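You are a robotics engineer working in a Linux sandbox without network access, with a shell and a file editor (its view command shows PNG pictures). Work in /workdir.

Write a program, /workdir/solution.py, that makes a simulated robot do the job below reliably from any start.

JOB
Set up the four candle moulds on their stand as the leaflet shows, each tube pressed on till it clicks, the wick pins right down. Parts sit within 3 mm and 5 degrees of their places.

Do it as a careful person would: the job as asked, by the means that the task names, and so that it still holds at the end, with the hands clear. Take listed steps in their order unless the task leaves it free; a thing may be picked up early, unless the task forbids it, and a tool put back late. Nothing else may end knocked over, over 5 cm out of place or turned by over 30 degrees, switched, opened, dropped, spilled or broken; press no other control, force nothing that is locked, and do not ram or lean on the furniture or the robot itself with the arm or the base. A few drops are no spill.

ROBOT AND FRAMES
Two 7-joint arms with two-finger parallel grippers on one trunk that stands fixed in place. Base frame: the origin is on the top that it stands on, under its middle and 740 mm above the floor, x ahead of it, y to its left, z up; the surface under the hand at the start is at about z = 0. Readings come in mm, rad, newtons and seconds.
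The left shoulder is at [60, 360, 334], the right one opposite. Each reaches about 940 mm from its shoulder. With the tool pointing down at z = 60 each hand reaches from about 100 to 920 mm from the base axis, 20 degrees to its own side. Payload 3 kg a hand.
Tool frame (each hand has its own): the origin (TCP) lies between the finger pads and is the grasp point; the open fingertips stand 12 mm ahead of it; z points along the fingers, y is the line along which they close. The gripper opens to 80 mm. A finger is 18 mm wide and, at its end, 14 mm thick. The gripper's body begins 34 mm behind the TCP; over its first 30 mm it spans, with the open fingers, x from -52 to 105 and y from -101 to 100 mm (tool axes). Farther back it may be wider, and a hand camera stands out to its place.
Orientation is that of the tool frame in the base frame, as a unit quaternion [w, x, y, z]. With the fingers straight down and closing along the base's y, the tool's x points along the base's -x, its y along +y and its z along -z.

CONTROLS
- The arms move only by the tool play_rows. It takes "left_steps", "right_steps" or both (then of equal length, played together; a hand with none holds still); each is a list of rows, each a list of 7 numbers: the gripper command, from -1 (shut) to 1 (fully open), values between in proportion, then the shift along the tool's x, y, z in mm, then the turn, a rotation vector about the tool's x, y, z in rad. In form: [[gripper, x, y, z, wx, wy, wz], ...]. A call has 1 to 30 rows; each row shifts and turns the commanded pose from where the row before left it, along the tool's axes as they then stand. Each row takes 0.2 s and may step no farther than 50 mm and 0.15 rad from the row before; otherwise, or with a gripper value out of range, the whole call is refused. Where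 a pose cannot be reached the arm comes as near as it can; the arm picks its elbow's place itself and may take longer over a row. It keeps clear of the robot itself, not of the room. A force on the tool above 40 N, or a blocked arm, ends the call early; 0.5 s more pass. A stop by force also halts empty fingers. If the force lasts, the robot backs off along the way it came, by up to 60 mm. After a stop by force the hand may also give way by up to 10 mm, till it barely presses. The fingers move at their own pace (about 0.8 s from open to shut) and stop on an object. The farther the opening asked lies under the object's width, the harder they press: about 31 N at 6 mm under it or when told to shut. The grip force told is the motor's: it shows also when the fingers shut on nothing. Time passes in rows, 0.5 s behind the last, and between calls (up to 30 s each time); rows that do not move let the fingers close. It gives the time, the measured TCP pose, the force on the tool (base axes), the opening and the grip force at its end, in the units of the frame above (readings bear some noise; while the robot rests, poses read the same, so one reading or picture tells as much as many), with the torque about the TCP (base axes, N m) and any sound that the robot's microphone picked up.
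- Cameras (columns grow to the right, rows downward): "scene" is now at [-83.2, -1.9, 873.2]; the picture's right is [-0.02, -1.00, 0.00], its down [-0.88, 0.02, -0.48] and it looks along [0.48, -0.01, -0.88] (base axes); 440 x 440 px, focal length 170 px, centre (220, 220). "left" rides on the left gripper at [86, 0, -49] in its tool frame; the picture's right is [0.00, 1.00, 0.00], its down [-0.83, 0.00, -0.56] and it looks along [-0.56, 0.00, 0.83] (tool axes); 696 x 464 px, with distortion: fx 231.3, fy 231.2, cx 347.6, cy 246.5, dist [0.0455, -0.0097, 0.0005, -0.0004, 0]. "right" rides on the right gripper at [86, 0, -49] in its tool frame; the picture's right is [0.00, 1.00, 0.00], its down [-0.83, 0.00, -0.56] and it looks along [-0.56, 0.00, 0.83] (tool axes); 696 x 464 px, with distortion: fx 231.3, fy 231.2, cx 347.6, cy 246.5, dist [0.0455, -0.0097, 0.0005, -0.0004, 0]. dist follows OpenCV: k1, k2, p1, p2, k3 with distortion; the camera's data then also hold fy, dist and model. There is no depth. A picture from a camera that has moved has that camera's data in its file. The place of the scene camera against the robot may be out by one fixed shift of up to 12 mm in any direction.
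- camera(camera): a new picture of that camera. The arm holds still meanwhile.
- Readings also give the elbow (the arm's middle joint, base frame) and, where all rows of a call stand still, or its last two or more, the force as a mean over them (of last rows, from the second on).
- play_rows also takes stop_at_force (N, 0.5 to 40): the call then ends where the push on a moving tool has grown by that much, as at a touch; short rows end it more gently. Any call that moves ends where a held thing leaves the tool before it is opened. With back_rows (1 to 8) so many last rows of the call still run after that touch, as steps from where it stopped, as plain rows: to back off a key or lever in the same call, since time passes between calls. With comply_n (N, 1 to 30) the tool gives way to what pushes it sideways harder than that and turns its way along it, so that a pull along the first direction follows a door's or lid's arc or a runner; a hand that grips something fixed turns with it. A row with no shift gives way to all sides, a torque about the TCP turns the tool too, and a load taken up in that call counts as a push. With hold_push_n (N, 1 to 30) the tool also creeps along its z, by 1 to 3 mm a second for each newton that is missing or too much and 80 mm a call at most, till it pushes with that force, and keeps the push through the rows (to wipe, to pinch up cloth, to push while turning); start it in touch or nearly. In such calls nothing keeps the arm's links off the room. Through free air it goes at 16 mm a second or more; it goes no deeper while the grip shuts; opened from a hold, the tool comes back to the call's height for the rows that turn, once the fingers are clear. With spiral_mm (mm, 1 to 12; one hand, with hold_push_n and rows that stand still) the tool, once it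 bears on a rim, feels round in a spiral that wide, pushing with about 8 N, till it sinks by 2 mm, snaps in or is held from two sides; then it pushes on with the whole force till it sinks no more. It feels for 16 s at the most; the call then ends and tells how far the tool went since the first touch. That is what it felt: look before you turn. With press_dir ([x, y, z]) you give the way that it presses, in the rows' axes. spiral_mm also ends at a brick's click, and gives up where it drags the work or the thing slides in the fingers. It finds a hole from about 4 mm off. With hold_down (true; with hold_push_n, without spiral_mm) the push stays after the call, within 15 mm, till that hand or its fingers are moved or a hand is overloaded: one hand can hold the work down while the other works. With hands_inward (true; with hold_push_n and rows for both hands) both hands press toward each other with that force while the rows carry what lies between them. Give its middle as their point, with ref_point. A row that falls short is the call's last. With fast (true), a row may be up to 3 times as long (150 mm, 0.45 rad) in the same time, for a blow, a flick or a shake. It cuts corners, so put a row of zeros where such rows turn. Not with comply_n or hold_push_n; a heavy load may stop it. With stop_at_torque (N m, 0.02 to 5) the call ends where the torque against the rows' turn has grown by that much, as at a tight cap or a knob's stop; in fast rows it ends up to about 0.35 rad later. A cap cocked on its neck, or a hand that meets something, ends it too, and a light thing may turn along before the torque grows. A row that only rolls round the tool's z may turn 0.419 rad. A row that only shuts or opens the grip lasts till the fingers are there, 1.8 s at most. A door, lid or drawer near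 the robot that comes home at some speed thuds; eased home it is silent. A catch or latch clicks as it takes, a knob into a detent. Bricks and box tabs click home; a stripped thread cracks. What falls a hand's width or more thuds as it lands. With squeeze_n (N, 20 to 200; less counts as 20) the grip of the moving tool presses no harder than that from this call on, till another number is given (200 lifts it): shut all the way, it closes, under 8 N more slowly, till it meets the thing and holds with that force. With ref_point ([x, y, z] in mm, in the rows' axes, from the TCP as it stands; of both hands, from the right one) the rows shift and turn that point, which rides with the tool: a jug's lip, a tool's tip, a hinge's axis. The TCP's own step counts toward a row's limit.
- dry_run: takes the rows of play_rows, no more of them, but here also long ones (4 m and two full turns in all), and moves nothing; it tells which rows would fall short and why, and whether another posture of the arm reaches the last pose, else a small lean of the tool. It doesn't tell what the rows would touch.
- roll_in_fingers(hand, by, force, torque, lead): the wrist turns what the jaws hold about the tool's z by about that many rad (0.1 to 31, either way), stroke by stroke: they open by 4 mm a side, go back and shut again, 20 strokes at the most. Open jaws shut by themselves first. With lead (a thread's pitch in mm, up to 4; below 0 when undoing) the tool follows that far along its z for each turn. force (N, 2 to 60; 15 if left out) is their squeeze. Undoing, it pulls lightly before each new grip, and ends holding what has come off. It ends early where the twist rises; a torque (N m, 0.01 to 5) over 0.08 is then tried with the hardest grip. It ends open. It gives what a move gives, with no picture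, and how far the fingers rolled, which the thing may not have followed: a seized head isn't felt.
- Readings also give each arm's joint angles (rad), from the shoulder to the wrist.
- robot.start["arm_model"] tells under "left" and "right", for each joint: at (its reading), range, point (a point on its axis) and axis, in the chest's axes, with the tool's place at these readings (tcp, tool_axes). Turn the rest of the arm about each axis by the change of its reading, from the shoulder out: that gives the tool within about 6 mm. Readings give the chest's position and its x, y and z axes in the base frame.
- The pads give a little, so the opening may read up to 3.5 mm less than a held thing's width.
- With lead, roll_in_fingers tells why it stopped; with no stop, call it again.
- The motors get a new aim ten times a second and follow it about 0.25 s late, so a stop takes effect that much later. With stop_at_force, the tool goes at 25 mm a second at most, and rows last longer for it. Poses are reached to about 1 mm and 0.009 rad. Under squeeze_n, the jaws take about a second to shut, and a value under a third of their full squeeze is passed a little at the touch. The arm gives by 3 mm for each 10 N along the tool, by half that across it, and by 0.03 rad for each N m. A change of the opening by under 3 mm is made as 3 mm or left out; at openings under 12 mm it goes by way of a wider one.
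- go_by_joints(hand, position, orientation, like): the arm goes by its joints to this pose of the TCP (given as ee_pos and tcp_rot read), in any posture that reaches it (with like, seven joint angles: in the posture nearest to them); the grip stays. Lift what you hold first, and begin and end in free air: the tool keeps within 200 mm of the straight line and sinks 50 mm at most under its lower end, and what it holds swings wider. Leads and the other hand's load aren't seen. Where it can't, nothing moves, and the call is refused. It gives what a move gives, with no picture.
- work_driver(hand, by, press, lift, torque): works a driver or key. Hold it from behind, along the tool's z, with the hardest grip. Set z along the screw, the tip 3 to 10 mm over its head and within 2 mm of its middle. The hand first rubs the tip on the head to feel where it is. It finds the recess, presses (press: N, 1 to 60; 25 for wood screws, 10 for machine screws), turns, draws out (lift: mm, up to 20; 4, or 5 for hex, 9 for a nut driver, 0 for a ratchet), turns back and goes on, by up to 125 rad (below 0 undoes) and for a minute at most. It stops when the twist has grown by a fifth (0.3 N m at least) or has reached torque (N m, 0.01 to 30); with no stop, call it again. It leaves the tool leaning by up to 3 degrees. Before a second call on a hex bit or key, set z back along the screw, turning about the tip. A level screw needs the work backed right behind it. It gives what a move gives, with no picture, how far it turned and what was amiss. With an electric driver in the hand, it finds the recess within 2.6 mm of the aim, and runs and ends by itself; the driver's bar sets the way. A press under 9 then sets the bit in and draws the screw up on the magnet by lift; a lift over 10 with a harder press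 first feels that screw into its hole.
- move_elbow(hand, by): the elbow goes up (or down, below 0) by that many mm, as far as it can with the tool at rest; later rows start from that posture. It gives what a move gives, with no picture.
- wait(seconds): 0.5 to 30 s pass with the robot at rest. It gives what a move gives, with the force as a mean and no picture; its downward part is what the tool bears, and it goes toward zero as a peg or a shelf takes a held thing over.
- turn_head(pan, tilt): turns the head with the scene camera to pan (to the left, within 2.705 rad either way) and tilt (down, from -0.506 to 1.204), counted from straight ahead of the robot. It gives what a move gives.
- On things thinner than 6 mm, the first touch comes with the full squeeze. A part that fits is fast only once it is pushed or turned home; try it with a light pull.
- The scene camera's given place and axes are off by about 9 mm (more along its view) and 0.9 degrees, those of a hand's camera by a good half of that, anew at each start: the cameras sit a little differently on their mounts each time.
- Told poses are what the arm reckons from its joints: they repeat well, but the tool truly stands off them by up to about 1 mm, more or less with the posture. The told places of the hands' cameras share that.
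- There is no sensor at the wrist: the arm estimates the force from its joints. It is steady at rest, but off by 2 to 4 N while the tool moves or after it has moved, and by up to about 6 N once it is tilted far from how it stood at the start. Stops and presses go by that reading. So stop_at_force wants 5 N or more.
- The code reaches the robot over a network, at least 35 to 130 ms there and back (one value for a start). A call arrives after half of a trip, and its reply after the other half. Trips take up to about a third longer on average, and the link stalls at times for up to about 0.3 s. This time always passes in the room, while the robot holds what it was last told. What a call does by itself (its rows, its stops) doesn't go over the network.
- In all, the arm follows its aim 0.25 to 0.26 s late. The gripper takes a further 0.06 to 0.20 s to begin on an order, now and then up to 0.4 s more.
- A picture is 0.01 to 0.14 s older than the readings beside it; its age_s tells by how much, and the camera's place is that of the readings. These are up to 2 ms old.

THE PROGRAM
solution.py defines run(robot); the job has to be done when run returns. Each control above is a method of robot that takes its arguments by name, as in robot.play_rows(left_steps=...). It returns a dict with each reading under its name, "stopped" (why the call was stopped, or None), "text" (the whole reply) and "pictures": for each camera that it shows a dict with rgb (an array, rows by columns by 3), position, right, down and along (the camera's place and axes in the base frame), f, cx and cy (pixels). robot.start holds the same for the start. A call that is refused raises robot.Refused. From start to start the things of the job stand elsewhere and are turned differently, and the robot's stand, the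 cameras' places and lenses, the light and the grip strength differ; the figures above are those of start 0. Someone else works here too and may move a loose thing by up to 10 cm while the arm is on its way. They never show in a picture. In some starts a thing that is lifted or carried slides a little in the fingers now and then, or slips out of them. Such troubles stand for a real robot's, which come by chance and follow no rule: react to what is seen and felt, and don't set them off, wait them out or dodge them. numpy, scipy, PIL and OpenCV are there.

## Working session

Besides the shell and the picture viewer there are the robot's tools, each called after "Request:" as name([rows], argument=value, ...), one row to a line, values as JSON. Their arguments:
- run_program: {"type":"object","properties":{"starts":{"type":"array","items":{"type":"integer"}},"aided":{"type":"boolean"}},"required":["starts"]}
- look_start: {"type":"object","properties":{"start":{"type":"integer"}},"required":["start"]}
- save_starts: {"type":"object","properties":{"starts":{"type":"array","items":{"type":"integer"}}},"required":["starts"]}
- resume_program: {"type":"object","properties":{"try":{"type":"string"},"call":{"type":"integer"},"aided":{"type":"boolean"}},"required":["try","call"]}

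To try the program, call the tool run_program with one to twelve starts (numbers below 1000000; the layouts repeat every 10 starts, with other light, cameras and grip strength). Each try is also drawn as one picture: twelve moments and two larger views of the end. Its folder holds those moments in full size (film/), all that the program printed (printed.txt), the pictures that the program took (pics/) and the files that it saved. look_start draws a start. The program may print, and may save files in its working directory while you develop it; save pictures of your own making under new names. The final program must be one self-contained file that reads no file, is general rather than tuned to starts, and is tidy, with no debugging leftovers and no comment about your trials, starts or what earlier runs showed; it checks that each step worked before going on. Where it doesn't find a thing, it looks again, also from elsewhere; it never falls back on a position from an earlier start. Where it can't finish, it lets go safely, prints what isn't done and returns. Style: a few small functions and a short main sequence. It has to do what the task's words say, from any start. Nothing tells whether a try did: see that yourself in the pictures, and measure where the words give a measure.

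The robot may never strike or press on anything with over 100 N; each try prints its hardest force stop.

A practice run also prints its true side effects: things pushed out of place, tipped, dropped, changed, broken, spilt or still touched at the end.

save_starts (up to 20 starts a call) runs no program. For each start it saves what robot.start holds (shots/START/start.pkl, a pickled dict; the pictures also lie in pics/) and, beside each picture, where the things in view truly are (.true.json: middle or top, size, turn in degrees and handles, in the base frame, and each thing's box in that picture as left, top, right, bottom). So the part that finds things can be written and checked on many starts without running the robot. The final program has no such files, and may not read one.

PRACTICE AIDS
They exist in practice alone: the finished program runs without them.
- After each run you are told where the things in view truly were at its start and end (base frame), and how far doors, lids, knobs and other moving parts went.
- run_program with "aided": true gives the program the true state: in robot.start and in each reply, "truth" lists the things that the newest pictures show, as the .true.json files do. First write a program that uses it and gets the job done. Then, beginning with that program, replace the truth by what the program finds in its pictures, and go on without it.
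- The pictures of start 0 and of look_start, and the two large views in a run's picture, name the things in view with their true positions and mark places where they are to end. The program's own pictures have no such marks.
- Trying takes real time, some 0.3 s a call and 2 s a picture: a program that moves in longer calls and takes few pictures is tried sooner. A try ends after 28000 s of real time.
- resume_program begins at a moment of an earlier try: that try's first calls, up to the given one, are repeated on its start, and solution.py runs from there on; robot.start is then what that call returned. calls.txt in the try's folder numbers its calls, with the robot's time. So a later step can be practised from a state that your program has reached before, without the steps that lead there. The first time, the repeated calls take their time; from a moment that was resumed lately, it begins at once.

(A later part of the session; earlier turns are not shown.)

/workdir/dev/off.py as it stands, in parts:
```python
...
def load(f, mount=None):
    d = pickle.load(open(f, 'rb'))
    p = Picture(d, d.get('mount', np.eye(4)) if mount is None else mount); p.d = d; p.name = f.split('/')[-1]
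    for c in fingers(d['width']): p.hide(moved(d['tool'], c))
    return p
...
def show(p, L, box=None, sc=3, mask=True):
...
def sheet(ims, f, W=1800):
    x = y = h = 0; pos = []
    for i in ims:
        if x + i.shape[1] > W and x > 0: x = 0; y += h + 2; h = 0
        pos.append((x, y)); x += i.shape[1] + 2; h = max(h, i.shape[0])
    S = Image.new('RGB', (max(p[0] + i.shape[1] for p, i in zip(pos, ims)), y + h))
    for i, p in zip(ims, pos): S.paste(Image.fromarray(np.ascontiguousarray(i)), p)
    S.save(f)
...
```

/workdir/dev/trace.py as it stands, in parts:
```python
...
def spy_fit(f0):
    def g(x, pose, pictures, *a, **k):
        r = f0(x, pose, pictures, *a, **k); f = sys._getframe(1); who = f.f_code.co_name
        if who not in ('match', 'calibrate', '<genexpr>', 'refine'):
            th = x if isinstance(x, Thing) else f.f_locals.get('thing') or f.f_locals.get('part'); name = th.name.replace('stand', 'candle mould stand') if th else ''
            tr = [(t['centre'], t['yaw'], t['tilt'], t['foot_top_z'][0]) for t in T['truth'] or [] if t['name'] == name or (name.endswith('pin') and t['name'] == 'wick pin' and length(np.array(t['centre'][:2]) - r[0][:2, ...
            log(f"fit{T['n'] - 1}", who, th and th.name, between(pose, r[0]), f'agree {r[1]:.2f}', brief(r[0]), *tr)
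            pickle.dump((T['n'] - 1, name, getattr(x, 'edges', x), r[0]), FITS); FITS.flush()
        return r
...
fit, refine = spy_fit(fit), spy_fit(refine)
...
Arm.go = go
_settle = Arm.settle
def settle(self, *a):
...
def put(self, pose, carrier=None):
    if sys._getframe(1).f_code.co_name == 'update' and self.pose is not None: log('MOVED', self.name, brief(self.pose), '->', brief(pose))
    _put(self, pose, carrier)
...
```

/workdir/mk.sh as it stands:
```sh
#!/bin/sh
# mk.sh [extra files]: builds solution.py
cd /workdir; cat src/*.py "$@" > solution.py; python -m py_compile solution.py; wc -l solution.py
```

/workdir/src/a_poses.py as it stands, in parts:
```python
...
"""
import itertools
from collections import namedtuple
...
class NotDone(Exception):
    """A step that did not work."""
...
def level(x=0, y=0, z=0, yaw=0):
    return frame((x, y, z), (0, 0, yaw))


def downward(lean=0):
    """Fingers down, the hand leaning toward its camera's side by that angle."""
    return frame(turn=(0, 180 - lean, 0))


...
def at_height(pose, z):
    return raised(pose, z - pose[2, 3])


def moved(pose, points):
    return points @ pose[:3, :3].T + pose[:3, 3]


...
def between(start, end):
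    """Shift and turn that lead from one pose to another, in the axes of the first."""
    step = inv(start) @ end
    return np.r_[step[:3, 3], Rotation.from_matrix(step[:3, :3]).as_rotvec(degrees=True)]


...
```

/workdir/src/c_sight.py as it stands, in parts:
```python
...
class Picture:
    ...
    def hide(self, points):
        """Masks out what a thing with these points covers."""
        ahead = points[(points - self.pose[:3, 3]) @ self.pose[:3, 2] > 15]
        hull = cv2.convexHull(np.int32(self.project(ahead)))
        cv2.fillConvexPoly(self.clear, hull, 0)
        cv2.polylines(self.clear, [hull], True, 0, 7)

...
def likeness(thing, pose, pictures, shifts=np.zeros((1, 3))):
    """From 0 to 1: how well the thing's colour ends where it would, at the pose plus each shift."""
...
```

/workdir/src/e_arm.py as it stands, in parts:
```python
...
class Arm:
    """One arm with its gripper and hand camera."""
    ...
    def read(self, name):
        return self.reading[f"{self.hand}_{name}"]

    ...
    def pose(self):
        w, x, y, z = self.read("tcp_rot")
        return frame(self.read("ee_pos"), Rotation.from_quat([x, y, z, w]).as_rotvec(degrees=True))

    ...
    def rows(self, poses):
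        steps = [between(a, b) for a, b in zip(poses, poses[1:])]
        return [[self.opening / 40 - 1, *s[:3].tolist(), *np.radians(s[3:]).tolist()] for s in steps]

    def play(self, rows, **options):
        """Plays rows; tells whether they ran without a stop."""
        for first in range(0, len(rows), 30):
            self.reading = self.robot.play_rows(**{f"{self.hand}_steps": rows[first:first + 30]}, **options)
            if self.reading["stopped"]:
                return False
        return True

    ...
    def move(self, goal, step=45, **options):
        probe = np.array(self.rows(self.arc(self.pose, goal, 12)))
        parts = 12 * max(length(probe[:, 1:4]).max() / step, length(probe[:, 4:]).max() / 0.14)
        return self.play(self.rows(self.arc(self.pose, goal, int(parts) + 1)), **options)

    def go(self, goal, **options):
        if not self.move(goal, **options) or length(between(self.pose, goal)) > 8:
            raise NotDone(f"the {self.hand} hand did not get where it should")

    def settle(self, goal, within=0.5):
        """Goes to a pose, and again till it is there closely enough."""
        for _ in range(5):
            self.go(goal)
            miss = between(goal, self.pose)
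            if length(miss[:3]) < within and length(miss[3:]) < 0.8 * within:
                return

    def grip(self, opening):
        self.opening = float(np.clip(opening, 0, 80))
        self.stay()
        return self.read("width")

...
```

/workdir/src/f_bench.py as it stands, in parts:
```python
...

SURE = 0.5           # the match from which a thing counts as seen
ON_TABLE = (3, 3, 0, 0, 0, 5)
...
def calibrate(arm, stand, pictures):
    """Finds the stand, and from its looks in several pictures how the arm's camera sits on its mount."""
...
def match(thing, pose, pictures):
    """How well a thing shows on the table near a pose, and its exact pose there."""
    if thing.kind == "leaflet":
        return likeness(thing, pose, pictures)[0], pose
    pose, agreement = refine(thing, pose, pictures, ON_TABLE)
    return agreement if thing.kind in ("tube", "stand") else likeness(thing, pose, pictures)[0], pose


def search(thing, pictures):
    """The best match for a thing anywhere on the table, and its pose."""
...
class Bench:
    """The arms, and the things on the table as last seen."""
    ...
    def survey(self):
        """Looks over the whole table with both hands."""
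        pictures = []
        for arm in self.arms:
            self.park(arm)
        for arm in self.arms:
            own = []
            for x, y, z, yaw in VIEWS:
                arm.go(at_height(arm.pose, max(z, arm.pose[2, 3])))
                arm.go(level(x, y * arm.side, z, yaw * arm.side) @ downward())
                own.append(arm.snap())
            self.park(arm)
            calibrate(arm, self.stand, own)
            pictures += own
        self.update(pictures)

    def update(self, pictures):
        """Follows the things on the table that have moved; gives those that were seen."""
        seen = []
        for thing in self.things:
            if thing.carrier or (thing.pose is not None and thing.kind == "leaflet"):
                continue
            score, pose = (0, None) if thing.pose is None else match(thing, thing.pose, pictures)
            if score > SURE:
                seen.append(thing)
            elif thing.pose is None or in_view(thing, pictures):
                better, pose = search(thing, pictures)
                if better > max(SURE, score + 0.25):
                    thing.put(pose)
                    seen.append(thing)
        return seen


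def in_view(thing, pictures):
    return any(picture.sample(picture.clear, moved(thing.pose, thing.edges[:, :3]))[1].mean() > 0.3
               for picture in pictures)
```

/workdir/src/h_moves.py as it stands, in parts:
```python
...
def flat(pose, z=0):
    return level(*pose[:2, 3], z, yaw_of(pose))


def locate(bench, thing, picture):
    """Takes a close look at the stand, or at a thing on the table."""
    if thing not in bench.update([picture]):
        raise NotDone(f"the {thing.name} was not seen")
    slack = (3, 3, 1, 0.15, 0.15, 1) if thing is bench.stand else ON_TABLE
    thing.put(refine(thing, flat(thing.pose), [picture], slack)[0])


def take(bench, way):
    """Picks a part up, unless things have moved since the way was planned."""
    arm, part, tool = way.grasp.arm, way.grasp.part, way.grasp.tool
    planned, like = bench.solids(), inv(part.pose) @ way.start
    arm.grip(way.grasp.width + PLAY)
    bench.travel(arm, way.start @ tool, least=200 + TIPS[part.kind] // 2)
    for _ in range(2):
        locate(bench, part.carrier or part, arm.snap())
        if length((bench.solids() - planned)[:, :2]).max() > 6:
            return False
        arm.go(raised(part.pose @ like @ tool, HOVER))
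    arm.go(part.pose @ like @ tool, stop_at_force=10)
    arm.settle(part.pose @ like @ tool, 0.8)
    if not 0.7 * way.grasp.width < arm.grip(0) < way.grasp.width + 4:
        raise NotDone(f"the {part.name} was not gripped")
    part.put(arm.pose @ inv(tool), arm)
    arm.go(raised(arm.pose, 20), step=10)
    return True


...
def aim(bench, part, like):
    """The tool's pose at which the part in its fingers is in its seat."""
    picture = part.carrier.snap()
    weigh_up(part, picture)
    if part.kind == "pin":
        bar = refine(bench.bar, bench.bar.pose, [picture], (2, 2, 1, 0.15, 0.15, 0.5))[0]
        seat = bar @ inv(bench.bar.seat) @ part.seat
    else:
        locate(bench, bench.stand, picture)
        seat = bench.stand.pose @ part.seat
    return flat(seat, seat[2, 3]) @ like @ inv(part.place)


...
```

Request:
run_program(starts=[1,9,2], aided=true)

```text
start 1: the program ran to its end; ended at 113 s after 77 calls; force stops 0; side effects: cm foot0 is still touched; picture: runs/011_start1/film.png
truly, at the start (base frame, mm): candle mould stand middle [301.0, 39.0, 70.0], turned -98.0 degrees; round foot middle [363.0, 272.0, 13.0], turned -105.0 degrees; hexagonal foot middle [352.0, 385.0, 13.0], turned -109.0 degrees; wick pin middle [471.0, 410.0, 77.0], turned -87.0 degrees; wick pin middle [473.0, 370.0, 77.0], turned -88.0 degrees; wick pin middle [475.0, 330.0, 77.0], turned -87.0 degrees; wick pin middle [477.0, 290.0, 77.0], turned -87.0 degrees; round tube middle [146.0, -242.0, 40.0], turned -71.0 degrees; square tube middle [452.0, -275.0, 40.0], turned -98.0 degrees; hexagonal tube middle [276.0, -227.0, 40.0], turned -103.0 degrees; oval tube middle [365.0, -220.0, 40.0], turned -113.0 degrees; leaflet middle [588.0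, 21.0, 133.0], turned -76.0 degrees; pin block middle [473.0, 349.0, 25.0], turned -87.0 degrees
truly, at the end (base frame, mm): candle mould stand middle [301.0, 39.0, 70.0], turned -98.0 degrees; round foot middle [314.0, 144.0, 40.0], turned -64.0 degrees; square foot middle [257.0, 264.0, 13.0], turned -95.0 degrees; hexagonal foot middle [352.0, 385.0, 13.0], turned -109.0 degrees; oval foot middle [255.0, 397.0, 13.0], turned -107.0 degrees; wick pin middle [473.0, 370.0, 77.0], turned -88.0 degrees; wick pin middle [475.0, 330.0, 77.0], turned -87.0 degrees; wick pin middle [477.0, 290.0, 77.0], turned -87.0 degrees; round tube middle [146.0, -242.0, 40.0], turned -71.0 degrees; square tube middle [452.0, -275.0, 40.0], turned -98.0 degrees; hexagonal tube middle [276.0, -227.0, 40.0], turned -103.0 degrees; oval tube middle [365.0, -220.0, 40.0], turned -113.0 degrees; pin block middle [473.0, 349.0, 25.0], turned -87.0 degrees; leaflet middle [588.0, 21.0, 133.0], turned -76.0 degrees
Looking again: the stand was not seen.
Not done: the round foot is in hand.

start 9: the program ran to its end; ended at 459 s after 303 calls; force stops 0; side effects: cm foot3 is still touched; picture: runs/011_start9/film.png
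truly, at the start (base frame, mm): candle mould stand middle [324.0, 18.0, 70.0], turned -80.0 degrees; round foot middle [467.0, 173.0, 13.0], turned -76.0 degrees; square foot middle [175.0, 228.0, 13.0], turned -66.0 degrees; hexagonal foot middle [382.0, 301.0, 13.0], turned -91.0 degrees; oval foot middle [287.0, 252.0, 13.0], turned -104.0 degrees; wick bar middle [158.0, -22.0, 7.0], turned -99.0 degrees; wick pin middle [518.0, 364.0, 77.0], turned -95.0 degrees; wick pin middle [515.0, 324.0, 77.0], turned -95.0 degrees; wick pin middle [511.0, 284.0, 77.0], turned -95.0 degrees; wick pin middle [507.0, 244.0, 77.0], turned -95.0 degrees; round tube middle [238.0, -352.0, 40.0], turned -106.0 degrees; square tube middle [350.0, -314.0, 40.0], turned -54.0 degrees; hexagonal tube middle [249.0, -223.0, 40.0], turned -64.0 degrees; oval tube middle [416.0, -216.0, 40.0], turned -79.0 degrees; leaflet middle [576.0, -138.0, 133.0], turned -95.0 degrees; pin block middle [512.0, 303.0, 25.0], turned -95.0 degrees
truly, at the end (base frame, mm): candle mould stand middle [324.0, 18.0, 70.0], turned -80.0 degrees; round foot middle [305.0, 123.0, 24.0], turned -108.0 degrees; square foot middle [317.0, 52.0, 24.0], turned -80.0 degrees; hexagonal foot middle [330.0, -18.0, 24.0], turned -140.0 degrees; oval foot middle [340.0, -85.0, 42.0], turned -81.0 degrees; wick bar middle [158.0, -22.0, 7.0], turned -99.0 degrees; round tube middle [238.0, -352.0, 40.0], turned -106.0 degrees; square tube middle [350.0, -314.0, 40.0], turned -54.0 degrees; hexagonal tube middle [249.0, -223.0, 40.0], turned -64.0 degrees; oval tube middle [416.0, -216.0, 40.0], turned -79.0 degrees; leaflet middle [576.0, -138.0, 133.0], turned -95.0 degrees; pin block middle [512.0, 303.0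, 25.0], turned -95.0 degrees; square candle middle [660.0, -510.0, 41.0], turned -70.0 degrees; hexagonal candle middle [660.0, -430.0, 41.0], turned -90.0 degrees
Looking again: the stand was not seen.
Looking again: the stand was not seen.
Looking again: the left hand did not get where it should.
Looking again: the stand was not seen.
Not done: the oval foot is in hand.

start 2: the program ran to its end; ended at 95 s after 60 calls; force stops 0; side effects: cm foot0 is still touched; picture: runs/011_start2/film.png
truly, at the start (base frame, mm): candle mould stand middle [307.0, 25.0, 70.0], turned -87.0 degrees; round foot middle [351.0, 264.0, 13.0], turned -104.0 degrees; hexagonal foot middle [347.0, 364.0, 13.0], turned -76.0 degrees; wick pin middle [477.0, 359.0, 77.0], turned -103.0 degrees; wick pin middle [468.0, 320.0, 77.0], turned -103.0 degrees; wick pin middle [459.0, 281.0, 77.0], turned -103.0 degrees; wick pin middle [450.0, 242.0, 77.0], turned -103.0 degrees; round tube middle [207.0, -250.0, 40.0], turned -121.0 degrees; square tube middle [368.0, -354.0, 40.0], turned -84.0 degrees; hexagonal tube middle [296.0, -221.0, 40.0], turned -96.0 degrees; oval tube middle [372.0, -269.0, 40.0], turned -61.0 degrees; leaflet middle [584.0, -72.0, 133.0], turned -76.0 degrees; pin block middle [463.0, 300.0, 25.0], turned -103.0 degrees
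truly, at the end (base frame, mm): candle mould stand middle [307.0, 25.0, 70.0], turned -87.0 degrees; round foot middle [300.0, 131.0, 41.0], turned -84.0 degrees; square foot middle [228.0, 273.0, 13.0], turned -81.0 degrees; hexagonal foot middle [347.0, 364.0, 13.0], turned -76.0 degrees; oval foot middle [241.0, 362.0, 13.0], turned -117.0 degrees; wick bar middle [154.0, 40.0, 7.0], turned -94.0 degrees; wick pin middle [477.0, 359.0, 77.0], turned -103.0 degrees; wick pin middle [468.0, 320.0, 77.0], turned -103.0 degrees; wick pin middle [459.0, 281.0, 77.0], turned -103.0 degrees; wick pin middle [450.0, 242.0, 77.0], turned -103.0 degrees; round tube middle [207.0, -250.0, 40.0], turned -121.0 degrees; square tube middle [368.0, -354.0, 40.0], turned -84.0 degrees; hexagonal tube middle [296.0, -221.0, 40.0], turned -96.0 degrees; oval tube middle [372.0, -269.0, 40.0], turned -61.0 degrees; pin block middle [463.0, 300.0, 25.0], turned -103.0 degrees; leaflet middle [584.0, -72.0, 133.0], turned -76.0 degrees
Looking again: the stand was not seen.
Not done: the round foot is in hand.
```

```bash
cd /workdir; cut -c1-200 runs/011_start9/log.txt | grep -E 'RAISED|FAILED|MOVED|settle|~|carry_out|lower' | head -70; cat > dev/t9.py <<'E'
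exec(open('/workdir/dev/off.py').read())
class Rb: start = {}
TH = {t.name: t for t in Bench(Rb).things}; st = TH['stand']; ims = []
for f in sorted(glob.glob('runs/011_start*/p*_aim.pkl') + glob.glob('runs/011_start*/p*_carry_out.pkl')):
    p = load(f); P = flat(p.d['poses']['stand'])
    for k, c in p.d['carriers'].items():
        if c in ('left', 'right'): p.hide(moved(p.d['poses'][k], TH[k].edges[:, :3]))
    S6 = (3, 3, 1, .15, .15, 1)
    a, m = match(st, P, [p]); c, ca = fit(st.outline, P, [p], S6, (6, 3), 'blue'); r, ra = refine(st, P, [p], S6); e, ea = fit(st.edges, P, [p], S6, (5, 3, 2))
    print(f[9:26], f'match {a:.2f} like {likeness(st, P, [p])[0]:.2f} | colour', between(P, c)[:3], f'{ca:.2f} | refine', between(P, r)[:3], f'{ra:.2f} | edges', between(P, e)[:3], f'{ea:.2f}')
    if a < .5 and len(ims) < 4: ims.append(show(p, [(st.edges, e)], (0, 0, 696, 464), 1.28))
sheet(ims, 'v/m.png')
E
python dev/t9.py
```

```text
  65.5 #43   carry_out  <round foot right cost 26 lean 10 shift 0 askew -0 [466.3 174.   20.4]@86.9 -> [304.3 124.5  31.4]@54.9>
  89.0 #52     settle 0.7/0.2
 101.1 #65    settle 1.0/0.2 0.8/0.4 0.6/0.1 1.1/0.1 1.3/0.1
 102.3 #66     ~ [307.3, 126.1, 33.8] [-0.4, -0.6, 2.9] 48.9 stopped in row 3 (right hand): touch
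 102.3 #66    lower => 4.62
 109.5 #67    ~ [305.5, 125.1, 31.7] [1.4, 1.6, 2.8] 48.9 the right tool went since the first touch: [-1.4, -1.1, -2.0] stopped in row 1 (right hand): it sank and bears again, or is held from two side
 111.5 #70   RAISED in carry_out NotDone('the stand was not seen')
 174.2 #112  carry_out  <square foot right cost 19 lean -0 shift 0 askew -0 [173.2 228.8  19. ]@114.0 -> [316.8  53.8  30. ]@99.9>
 189.5 #121    settle 0.7/0.3
 202.9 #134   settle 1.2/0.5 0.8/0.5 0.8/0.5 0.2/0.5 0.6/0.2
 204.0 #135    ~ [316.1, 60.4, 34.1] [0.9, -2.0, 4.2] 43.5 stopped in row 3 (right hand): touch
 204.0 #135   lower => 5.02
 214.2 #136   ~ [316.7, 54.2, 29.6] [1.2, 0.9, 3.2] 43.5 the right tool went since the first touch: [0.1, -6.7, -4.4] stopped in row 1 (right hand): it sank and bears again, or is held from two sides
 216.5 #139  RAISED in carry_out NotDone('the stand was not seen')
 278.9 #181  carry_out  <hexagonal foot left cost 21 lean -10 shift 0 askew -0 [381.3 302.2  20.4]@-31.2 -> [329.2 -17.2  31.4]@-80.0>
 290.1 #190    settle 0.7/0.2
 301.7 #201   settle 1.0/0.2 0.6/0.7 0.3/0.2
 303.0 #202    ~ [330.1, -18.1, 31.7] [1.0, 1.8, -0.4] 45.3 stopped in row 3 (left hand): touch
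 303.0 #202   lower => 0.17
 312.7 #209  carry_out  <oval foot right cost 70 lean -0 shift 0 askew -0 [286.2 252.8  19. ]@-105.0 -> [360. 280.  19.]@-135.0 ASIDE>
 328.9 #219    settle 0.3/0.5
 337.1 #226    ~ [361.2, 280.7, 20.8] [1.9, -1.2, 2.6] 39.0 stopped in row 4 (right hand): touch
 337.1 #226   lower => -1.23
 348.5 #232  carry_out  <oval foot left cost 47 lean 20 shift 0 askew -0 [360.2 280.2  21.4]@-135.1 -> [342.9 -88.1  32.1]@-80.0>
 363.1 #242    settle 1.2/0.1 0.8/0.1
 367.3 #245   ~ [360.5, 280.2, 129.4] [0.7, 0.2, -1.9] 0.6 stopped in row 2 (left hand): the held thing left the tool
 367.3 #245   GO FAILED left [360.4 280.3 129.9]@-135.1 [ 0.2  0.1  0.4 -0.1  0.2  0.1] [1.262, -0.435, -1.272, 2.869, -0.255, 0.663, -2.068] [0.7, 0.2, -1.9] []
 367.3 #245  RAISED in carry_out NotDone('the left hand did not get where it should')
 433.3 #287  carry_out  <oval foot left cost 61 lean 20 shift 0 askew -0 [372.7 269.8  21.4]@-133.2 -> [341.6 -88.2  32.4]@-80.0>
 448.8 #296    settle 0.7/0.2
 458.6 #303  RAISED in carry_out NotDone('the stand was not seen')
 458.6 #303  RAISED in recover NotDone('the oval foot is in hand')
start1/p015_right match 0.97 like 0.96 | colour [-0.49 -0.22  0.02] 0.72 | refine [-0.29  0.09 -0.6 ] 0.97 | edges [-0.29  0.09 -0.58] 0.97
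start1/p016_right match 0.71 like 0.47 | colour [-0.93 -0.24  0.16] 0.22 | refine [-0.02  0.53 -0.18] 0.85 | edges [-0.02  0.51 -0.18] 0.86
start2/p012_right match 0.95 like 0.96 | colour [-0.03 -0.13 -0.01] 0.92 | refine [ 0.06 -0.12 -0.32] 0.95 | edges [ 0.06 -0.13 -0.31] 0.96
start2/p013_right match 0.73 like 0.75 | colour [-0.96  0.09  0.22] 0.22 | refine [-0.03  0.47 -0.45] 0.83 | edges [-0.03  0.46 -0.43] 0.83
start9/p012_right match 0.86 like 0.96 | colour [-0.12  0.01  0.01] 0.87 | refine [-0.22  0.11 -0.44] 0.93 | edges [-0.21  0.11 -0.43] 0.91
start9/p013_right match 0.71 like 0.81 | colour [-2.68  2.18 -1.13] 0.57 | refine [-1.32  3.46 -2.4 ] 0.37 | edges [-0.61  0.06 -0.11] 0.72
start9/p014_right match 0.63 like 0.78 | colour [-1.53 -1.56 -1.78] 0.73 | refine [-1.73 -0.92 -3.83] 0.35 | edges [ 1.15 -1.48 -2.08] 0.45
start9/p027_right match 0.83 like 0.98 | colour [-0.    0.   -0.79] 0.95 | refine [-0.21  0.08 -1.07] 0.82 | edges [-0.24  0.09 -1.14] 0.83
start9/p028_right match 0.56 like 0.66 | colour [-6.34 -0.02 -0.93] 0.64 | refine [-6.03 -0.14 -0.93] 0.37 | edges [-0.3  -0.22 -0.82] 0.81
start9/p029_right match 0.57 like 0.81 | colour [ 4.69  0.07 -0.47] 0.85 | refine [ 6.11  0.12 -0.84] 0.62 | edges [-0.64 -0.   -0.49] 0.35
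start9/p042_left_ match 0.68 like 0.92 | colour [-0.01  1.28 -1.36] 0.97 | refine [ 0.15  1.23 -0.44] 0.70 | edges [ 0.12  1.24 -0.36] 0.68
start9/p043_left_ match 0.60 like 0.80 | colour [-0.01  0.2  -1.08] 0.54 | refine [ 0.82  0.08 -0.63] 0.56 | edges [ 0.82  0.08 -0.64] 0.56
start9/p044_left_ match 0.63 like 0.89 | colour [ 0.65 -0.09 -0.58] 0.86 | refine [-0.74 -0.13 -0.26] 0.63 | edges [-0.75 -0.13 -0.24] 0.62
start9/p062_left_ match 0.72 like 0.96 | colour [1.71 1.86 0.12] 0.91 | refine [0.49 2.18 0.38] 0.72 | edges [0.48 2.17 0.38] 0.72
start9/p063_left_ match 0.47 like 0.71 | colour [-0.   -0.29  0.  ] 0.61 | refine [0.06 0.02 0.2 ] 0.54 | edges [0.05 0.02 0.22] 0.55
```

View /workdir/v/m.png

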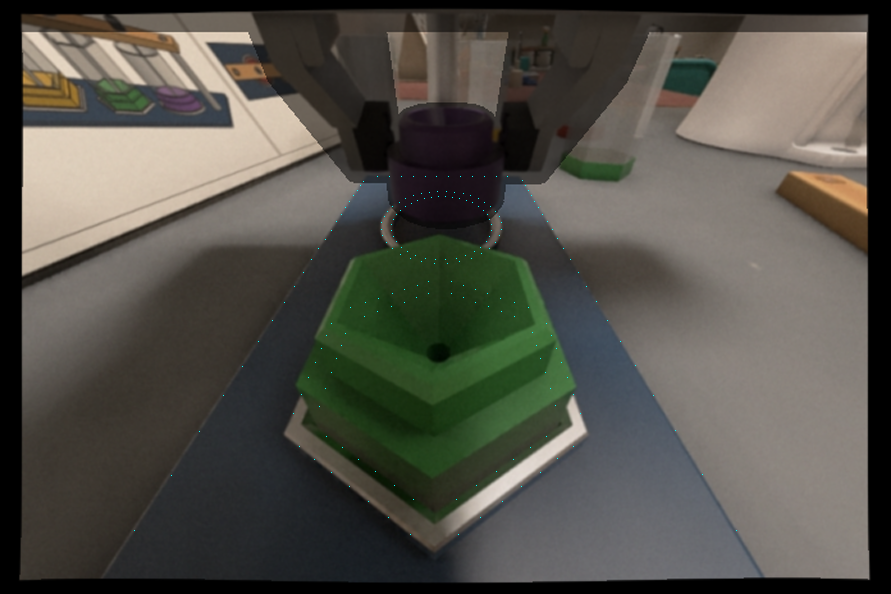

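```bash
cd /workdir; cat > dev/p2.py <<'E'
np.set_printoptions(precision=1, suppress=True, linewidth=200)
def run(robot):
    L, R = Arm(robot, 'left'), Arm(robot, 'right')
    for arm in (L, R):
        arm.move(at_height(arm.pose, 400)); arm.move(arm.rest)
    f = open('log.txt', 'w')
    cmd = level(320, 50, 250, 90) @ downward(); R.move(cmd); cmd = R.pose
    def step(d, n=1, **k):
        nonlocal cmd
        new = level(*d) @ cmd; R.play(R.rows([level(*(np.array(d) * i / n)) @ cmd for i in range(n + 1)]), **k); cmd = new
        return f'{R.pose[:3, 3] - cmd[:3, 3]}{between(cmd, R.pose)[3:]}'
    for name, seq in (('zero', [(0, 0, 0)] * 5), ('x.3', [(.3, 0, 0)] * 12), ('-x.3', [(-.3, 0, 0)] * 12), ('y.5', [(0, .5, 0)] * 8), ('z-1', [(0, 0, -1)] * 10), ('z+-10', [(0, 0, -10), (0, 0, 10)] * 4), ('z-10', [(0, 0, -10)] * 4), ('x+-5', [(5, 0, 0), (-5, 0, 0)] * 3)):
        print(name, *[step(d) for d in seq], file=f, flush=True, sep='\n   ')
    print('guard', *[step(d, 3, stop_at_force=20) for d in [(0, 0, -10), (0, 0, 10)] * 3], file=f, flush=True, sep='\n   ')
E
./mk.sh dev/p2.py
```

```text
912 solution.py
```

Request:
run_program(starts=[9], aided=true)

```text
start 9: the program ran to its end; ended at 69 s after 76 calls; force stops 0; side effects: none; picture: runs/012_start9/film.png
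truly, at the start (base frame, mm): candle mould stand middle [324.0, 18.0, 70.0], turned -80.0 degrees; round foot middle [467.0, 173.0, 13.0], turned -76.0 degrees; square foot middle [175.0, 228.0, 13.0], turned -66.0 degrees; hexagonal foot middle [382.0, 301.0, 13.0], turned -91.0 degrees; oval foot middle [287.0, 252.0, 13.0], turned -104.0 degrees; wick bar middle [158.0, -22.0, 7.0], turned -99.0 degrees; wick pin middle [518.0, 364.0, 77.0], turned -95.0 degrees; wick pin middle [515.0, 324.0, 77.0], turned -95.0 degrees; wick pin middle [511.0, 284.0, 77.0], turned -95.0 degrees; wick pin middle [507.0, 244.0, 77.0], turned -95.0 degrees; round tube middle [238.0, -352.0, 40.0], turned -106.0 degrees; square tube middle [350.0, -314.0, 40.0], turned -54.0 degrees; hexagonal tube middle [249.0, -223.0, 40.0], turned -64.0 degrees; oval tube middle [416.0, -216.0, 40.0], turned -79.0 degrees; leaflet middle [576.0, -138.0, 133.0], turned -95.0 degrees; pin block middle [512.0, 303.0, 25.0], turned -95.0 degrees
truly, at the end (base frame, mm): candle mould stand middle [324.0, 18.0, 70.0], turned -80.0 degrees; round foot middle [467.0, 173.0, 13.0], turned -76.0 degrees; square foot middle [175.0, 228.0, 13.0], turned -66.0 degrees; hexagonal foot middle [382.0, 301.0, 13.0], turned -91.0 degrees; oval foot middle [287.0, 252.0, 13.0], turned -104.0 degrees; wick bar middle [158.0, -22.0, 7.0], turned -99.0 degrees; wick pin middle [518.0, 364.0, 77.0], turned -95.0 degrees; wick pin middle [515.0, 324.0, 77.0], turned -95.0 degrees; wick pin middle [511.0, 284.0, 77.0], turned -95.0 degrees; wick pin middle [507.0, 244.0, 77.0], turned -95.0 degrees; round tube middle [238.0, -352.0, 40.0], turned -106.0 degrees; square tube middle [350.0, -314.0, 40.0], turned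 -54.0 degrees; hexagonal tube middle [249.0, -223.0, 40.0], turned -64.0 degrees; oval tube middle [416.0, -216.0, 40.0], turned -79.0 degrees; leaflet middle [576.0, -138.0, 133.0], turned -95.0 degrees; pin block middle [512.0, 303.0, 25.0], turned -95.0 degrees
```

```bash
cd /workdir; sed 's/  */ /g' runs/012_start9/log.txt | tr '\n' ' ' | sed 's/ \([a-z-][a-z.+0-9-]*\)  \[/\n\1 [/g'
```

```text
zero  [0. 0. 0.][ 0.1 -0.1 0.2]  [0. 0. 0.][ 0.1 -0.1 0.2]  [0. 0. 0.][ 0.1 -0.1 0.2]  [0. 0. 0.][ 0.1 -0.1 0.2]  [0. 0. 0.][ 0.1 -0.1 0.2]
x.3 [-0.3 0. 0. ][ 0.1 -0.1 0.2]  [ 0.6 -0.1 0.1][-0.1 -0.1 0.2]  [ 0.3 -0.1 0.2][ 0.1 -0.1 0.2]  [ 0. -0.1 0.2][ 0.1 -0.1 0.2]  [ 0.5 -0.4 0. ][ 0.1 -0.1 0.2]  [ 0.2 -0.3 0. ][ 0.1 -0.1 0.2]  [-0.1 -0.3 0. ][ 0.1 -0.1 0.2]  [-0.4 -0.3 0. ][ 0.1 -0.1 0.2]  [ 0.3 -0.2 -0.2][ 0.1 -0.1 0.2]  [-0. -0.2 -0.1][ 0.1 -0.1 0.2]  [-0.3 -0.2 -0.1][ 0.1 -0.1 0.2]  [ 0.7 -0.4 -0.1][ 0.1 -0.1 0.2]
-x.3 [ 0.9 -0.4 -0.1][ 0.1 -0.1 0.2]  [-0.1 -0.2 0.1][ 0.1 -0.1 0.2]  [ 0.3 -0.2 0.1][ 0.1 -0.1 0.2]  [ 0.6 -0.2 0.1][ 0.1 -0.1 0.2]  [0.1 0. 0.9][ 0.1 -0.1 0.2]  [0.4 0. 0.7][ 0.1 -0.1 0.2]  [0.7 0. 0.8][ 0.1 -0.1 0.2]  [-0.1 -0.2 0.7][ 0.1 -0.1 0.2]  [ 0.2 -0.2 0.7][ 0.1 -0.1 0.2]  [ 0.5 -0.2 0.7][ 0.1 -0.1 0.2]  [ 0.8 -0.2 0.7][ 0.1 -0.1 0.2]  [0. 0. 0.9][ 0.1 -0.1 0.2]
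y.5 [ 0. -0.5 0.9][ 0.1 -0.1 0.2]  [ 0. -0.2 0.5][ 0.1 -0.1 0.2]  [ 0.1 -0.8 0.6][ 0.1 -0.1 0.2]  [0.2 0.1 0.7][ 0.1 -0.1 0.2]  [ 0.2 -0.5 0.8][ 0.1 -0.1 0.2]  [0.3 0. 0.7][ 0.1 -0.1 0.2]  [ 0.3 -0.6 0.7][ 0.1 -0.1 0.2]  [ 0.2 -0.1 0.5][ 0.1 -0.1 0.2]
z-1 [ 0.3 -0.2 0.5][ 0.1 -0.1 0.2]  [0.3 0. 0.3][ 0.1 -0.1 0.2]  [ 0.3 -0.2 0.6][ 0.1 -0.1 0.2]  [ 0.3 -0.3 0.3][ 0.1 -0.1 0.2]  [ 0.1 -0.3 0.3][ 0.1 -0.1 0.2]  [ 0.3 -0.2 0.2][ 0.1 -0.1 0.2]  [0.4 0. 0.3][ 0.1 -0.1 0.2]  [ 0.5 -0.4 0.1][ 0.1 -0.1 0.2]  [ 0.3 -0.4 -0.1][ 0.1 -0.1 0.2]  [ 0.4 -0.4 -0.1][ 0.1 -0.1 0.2]
z+-10 [0.4 0.2 0.4][ 0.1 -0.1 0.2]  [ 0.3 -0.2 0.8][ 0.1 -0.1 0.2]  [0.5 0. 0.1][-0. -0. 0.2]  [ 0.1 -0.6 0.5][ 0.1 -0.1 0.2]  [ 0.5 -0.4 0.1][-0. -0. 0.2]  [ 0.2 -0.6 0.4][ 0.1 -0.1 0.2]  [ 0.4 -0.3 0.6][ 0.1 -0.1 0.2]  [ 0.3 -0.5 0.4][ 0.1 -0.1 0.2]
z-10 [ 0.6 -0.5 0.5][-0. -0. 0.2]  [ 0.2 -0.2 0.2][-0. -0. 0.]  [-0.3 -0.1 0.1][-0. -0. 0.2]  [0. 0.1 0.3][-0.1 -0.1 0.2]
x+-5 [-0.3 0.1 0.3][-0.1 -0.1 0.2]  [ 0. -0.2 -0.1][ 0.1 -0.1 0. ]  [-0.1 -0.1 0.3][-0.1 -0.1 0.2]  [0.1 0.1 0. ][ 0.1 -0.1 0. ]  [0.2 0.2 0.5][ 0.1 -0.1 0.2]  [-0.3 -0.1 -0.3][ 0.1 -0.1 0. ]
guard [-0.2 0.4 0.6][ 0.1 -0.1 0.2]  [-0.3 0.1 -0.2][ 0.1 -0.1 0.2]  [-0.2 0.3 0.8][ 0.1 -0.1 0.2]  [-0.4 0.3 0. ][ 0.1 -0.1 0.2]  [-0.2 0.8 0.4][ 0.1 -0.1 0.2]  [0.3 0.1 0.2][ 0.1 -0.1 0.2] 
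```

```bash
cd /workdir; python - <<'E'
p='/workdir/src/e_arm.py'; s=open(p).read()
a=s.index('    def settle'); b=s.index('    def grip')
s=s[:a]+s[b:]
open(p,'w').write(s)

p='/workdir/src/f_bench.py'; s=open(p).read()
s=s.replace('''    return agreement if thing.kind in ("tube", "stand") else likeness(thing, pose, pictures)[0], pose
''','''    return agreement if thing.kind == "tube" else (agreement + likeness(thing, pose, pictures)[0]) / 2, pose
''')
s=s.replace('''            calibrate(arm, self.stand, own)
            pictures += own
''','''            if self.leaflet.pose is None:
                calibrate(arm, self.stand, own)
            pictures += own
''')
s=s.replace('''            elif thing.pose is None or in_view(thing, pictures):
                better, pose = search(thing, pictures)
                if better > max(SURE, score + 0.25):''','''            elif thing.pose is None or in_view(thing, pictures):
                better, pose = search(thing, pictures)
                if better > max(SURE + 0.1 * (len(pictures) == 1), score + 0.25):''')
s=s.replace("SURE = 0.5 ","SURE = 0.45")
open(p,'w').write(s)

p='/workdir/src/h_moves.py'; s=open(p).read()
a=s.index('def locate'); b=s.index('def take')
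s=s[:a]+'''def locate(bench, thing, picture):
    """Takes a close look at a thing on the table, and follows what else has moved."""
    if thing not in bench.update([picture]):
        raise NotDone(f"the {thing.name} was not seen")
    thing.put(refine(thing, thing.pose, [picture], ON_TABLE)[0])


def locate_stand(bench, picture):
    """Takes a close look at the stand, past the parts on it."""
    stand, picture = bench.stand, copy.copy(picture)
    picture.clear = picture.clear.copy()
    for part in bench.things:
        if part.carrier is stand:
            picture.hide(moved(part.pose, part.edges[part.edges[:, 2] < 30, :3]))
    pose, agreement = fit(stand.edges, flat(stand.pose), [picture], (2, 2, 1, 0.15, 0.15, 1), (5, 3, 2))
    if agreement < SURE:
        raise NotDone("the stand was not seen")
    stand.put(pose)


'''+s[b:]
s=s.replace("locate(bench, bench.stand, picture)","locate_stand(bench, picture)")
s=s.replace("    arm.settle(part.pose @ like @ tool, 0.8)\n","").replace("arm.settle(","arm.go(")
open(p,'w').write(s)
p='/workdir/dev/trace.py'; s=open(p).read()
a=s.index('_settle = '); b=s.index('_init = ')
s=s[:a]+s[b:]
s=s.replace("f.f_locals.get('thing') or f.f_locals.get('part');","f.f_locals.get('stand') or f.f_locals.get('thing') or f.f_locals.get('part');")
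open(p,'w').write(s)
E
sed -i 's/^import itertools/import copy\nimport itertools/' src/a_poses.py; ./mk.sh dev/trace.py
```

```text
996 solution.py
```

Request:
run_program(starts=[1,2,4], aided=true)

```text
start 1: the program ran to its end; ended at 227 s after 156 calls; force stops 0; side effects: cm foot3 is still touched; picture: runs/013_start1/film.png
truly, at the start (base frame, mm): candle mould stand middle [301.0, 39.0, 70.0], turned -98.0 degrees; round foot middle [363.0, 272.0, 13.0], turned -105.0 degrees; hexagonal foot middle [352.0, 385.0, 13.0], turned -109.0 degrees; wick pin middle [471.0, 410.0, 77.0], turned -87.0 degrees; wick pin middle [473.0, 370.0, 77.0], turned -88.0 degrees; wick pin middle [475.0, 330.0, 77.0], turned -87.0 degrees; wick pin middle [477.0, 290.0, 77.0], turned -87.0 degrees; round tube middle [146.0, -242.0, 40.0], turned -71.0 degrees; square tube middle [452.0, -275.0, 40.0], turned -98.0 degrees; hexagonal tube middle [276.0, -227.0, 40.0], turned -103.0 degrees; oval tube middle [365.0, -220.0, 40.0], turned -113.0 degrees; leaflet middle [588.0, 21.0, 133.0], turned -76.0 degrees; pin block middle [473.0, 349.0, 25.0], turned -87.0 degrees
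truly, at the end (base frame, mm): candle mould stand middle [301.0, 39.0, 70.0], turned -98.0 degrees; hexagonal foot middle [296.0, 4.0, 24.0], turned 143.0 degrees; oval foot middle [286.0, -66.0, 41.0], turned -98.0 degrees; wick bar middle [179.0, 91.0, 7.0], turned -86.0 degrees; round tube middle [146.0, -242.0, 40.0], turned -71.0 degrees; square tube middle [452.0, -275.0, 40.0], turned -98.0 degrees; hexagonal tube middle [276.0, -227.0, 40.0], turned -103.0 degrees; oval tube middle [365.0, -220.0, 40.0], turned -113.0 degrees; leaflet middle [588.0, 21.0, 133.0], turned -76.0 degrees; square candle middle [660.0, -510.0, 41.0], turned -70.0 degrees; hexagonal candle middle [660.0, -430.0, 41.0], turned -90.0 degrees
  File "solution.py", line 773, in aim
    locate_stand(bench, picture)
    ~~~~~~~~~~~~^^^^^^^^^^^^^^^^
  File "solution.py", line 732, in locate_stand
    picture.hide(moved(part.pose, part.edges[part.edges[:, 2] < 30, :3]))
    ~~~~~~~~~~~~^^^^^^^^^^^^^^^^^^^^^^^^^^^^^^^^^^^^^^^^^^^^^^^^^^^^^^^^^
  File "solution.py", line 230, in hide
    cv2.fillConvexPoly(self.clear, hull, 0)
    ~~~~~~~~~~~~~~~~~~^^^^^^^^^^^^^^^^^^^^^
cv2.error: OpenCV(4.12.0) /io/opencv/modules/imgproc/src/drawing.cpp:2404: error: (-215:Assertion failed) points.checkVector(2, CV_32S) >= 0 in function 'fillConvexPoly'

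start 2: the program ran to its end; ended at 211 s after 151 calls; force stops 0; side effects: cm foot3 is still touched; picture: runs/013_start2/film.png
truly, at the start (base frame, mm): candle mould stand middle [307.0, 25.0, 70.0], turned -87.0 degrees; round foot middle [351.0, 264.0, 13.0], turned -104.0 degrees; hexagonal foot middle [347.0, 364.0, 13.0], turned -76.0 degrees; wick pin middle [477.0, 359.0, 77.0], turned -103.0 degrees; wick pin middle [468.0, 320.0, 77.0], turned -103.0 degrees; wick pin middle [459.0, 281.0, 77.0], turned -103.0 degrees; wick pin middle [450.0, 242.0, 77.0], turned -103.0 degrees; round tube middle [207.0, -250.0, 40.0], turned -121.0 degrees; square tube middle [368.0, -354.0, 40.0], turned -84.0 degrees; hexagonal tube middle [296.0, -221.0, 40.0], turned -96.0 degrees; oval tube middle [372.0, -269.0, 40.0], turned -61.0 degrees; leaflet middle [584.0, -72.0, 133.0], turned -76.0 degrees; pin block middle [463.0, 300.0, 25.0], turned -103.0 degrees
truly, at the end (base frame, mm): candle mould stand middle [307.0, 25.0, 70.0], turned -87.0 degrees; hexagonal foot middle [310.0, -11.0, 24.0], turned -147.0 degrees; oval foot middle [314.0, -81.0, 41.0], turned 93.0 degrees; wick bar middle [154.0, 40.0, 7.0], turned -94.0 degrees; round tube middle [207.0, -250.0, 40.0], turned -121.0 degrees; square tube middle [368.0, -354.0, 40.0], turned -84.0 degrees; hexagonal tube middle [296.0, -221.0, 40.0], turned -96.0 degrees; oval tube middle [372.0, -269.0, 40.0], turned -61.0 degrees; leaflet middle [584.0, -72.0, 133.0], turned -76.0 degrees; square candle middle [660.0, -510.0, 41.0], turned -70.0 degrees; hexagonal candle middle [660.0, -430.0, 41.0], turned -90.0 degrees
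  File "solution.py", line 773, in aim
    locate_stand(bench, picture)
    ~~~~~~~~~~~~^^^^^^^^^^^^^^^^
  File "solution.py", line 732, in locate_stand
    picture.hide(moved(part.pose, part.edges[part.edges[:, 2] < 30, :3]))
    ~~~~~~~~~~~~^^^^^^^^^^^^^^^^^^^^^^^^^^^^^^^^^^^^^^^^^^^^^^^^^^^^^^^^^
  File "solution.py", line 230, in hide
    cv2.fillConvexPoly(self.clear, hull, 0)
    ~~~~~~~~~~~~~~~~~~^^^^^^^^^^^^^^^^^^^^^
cv2.error: OpenCV(4.12.0) /io/opencv/modules/imgproc/src/drawing.cpp:2404: error: (-215:Assertion failed) points.checkVector(2, CV_32S) >= 0 in function 'fillConvexPoly'

start 4: the program ran to its end; ended at 224 s after 158 calls; force stops 0; side effects: cm foot3 is still touched; picture: runs/013_start4/film.png
truly, at the start (base frame, mm): candle mould stand middle [292.0, 49.0, 70.0], turned -92.0 degrees; round foot middle [376.0, 285.0, 13.0], turned -74.0 degrees; square foot middle [152.0, 247.0, 13.0], turned -124.0 degrees; hexagonal foot middle [423.0, 365.0, 13.0], turned -100.0 degrees; oval foot middle [190.0, 341.0, 13.0], turned -83.0 degrees; wick bar middle [186.0, 11.0, 7.0], turned -86.0 degrees; wick pin middle [530.0, 406.0, 77.0], turned -100.0 degrees; wick pin middle [523.0, 367.0, 77.0], turned -100.0 degrees; wick pin middle [516.0, 327.0, 77.0], turned -100.0 degrees; wick pin middle [509.0, 288.0, 77.0], turned -100.0 degrees; round tube middle [170.0, -292.0, 40.0], turned -113.0 degrees; square tube middle [438.0, -239.0, 40.0], turned -126.0 degrees; hexagonal tube middle [259.0, -184.0, 40.0], turned -79.0 degrees; oval tube middle [443.0, -153.0, 40.0], turned -126.0 degrees; hexagonal candle middle [660.0, -380.0, 41.0], turned -90.0 degrees; square candle middle [660.0, -460.0, 41.0], turned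 -70.0 degrees
truly, at the end (base frame, mm): candle mould stand middle [292.0, 49.0, 70.0], turned -92.0 degrees; square foot middle [293.0, 84.0, 24.0], turned 178.0 degrees; hexagonal foot middle [291.0, 14.0, 24.0], turned -152.0 degrees; oval foot middle [290.0, -59.0, 121.0], turned -92.0 degrees; wick bar middle [186.0, 11.0, 7.0], turned -86.0 degrees; round tube middle [170.0, -292.0, 40.0], turned -113.0 degrees; square tube middle [438.0, -239.0, 40.0], turned -126.0 degrees; hexagonal tube middle [259.0, -184.0, 40.0], turned -79.0 degrees; oval tube middle [443.0, -153.0, 40.0], turned -126.0 degrees; leaflet middle [619.0, -36.0, 133.0], turned -94.0 degrees; square candle middle [660.0, -460.0, 41.0], turned -70.0 degrees
  File "solution.py", line 773, in aim
    locate_stand(bench, picture)
    ~~~~~~~~~~~~^^^^^^^^^^^^^^^^
  File "solution.py", line 732, in locate_stand
    picture.hide(moved(part.pose, part.edges[part.edges[:, 2] < 30, :3]))
    ~~~~~~~~~~~~^^^^^^^^^^^^^^^^^^^^^^^^^^^^^^^^^^^^^^^^^^^^^^^^^^^^^^^^^
  File "solution.py", line 230, in hide
    cv2.fillConvexPoly(self.clear, hull, 0)
    ~~~~~~~~~~~~~~~~~~^^^^^^^^^^^^^^^^^^^^^
cv2.error: OpenCV(4.12.0) /io/opencv/modules/imgproc/src/drawing.cpp:2404: error: (-215:Assertion failed) points.checkVector(2, CV_32S) >= 0 in function 'fillConvexPoly'
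```

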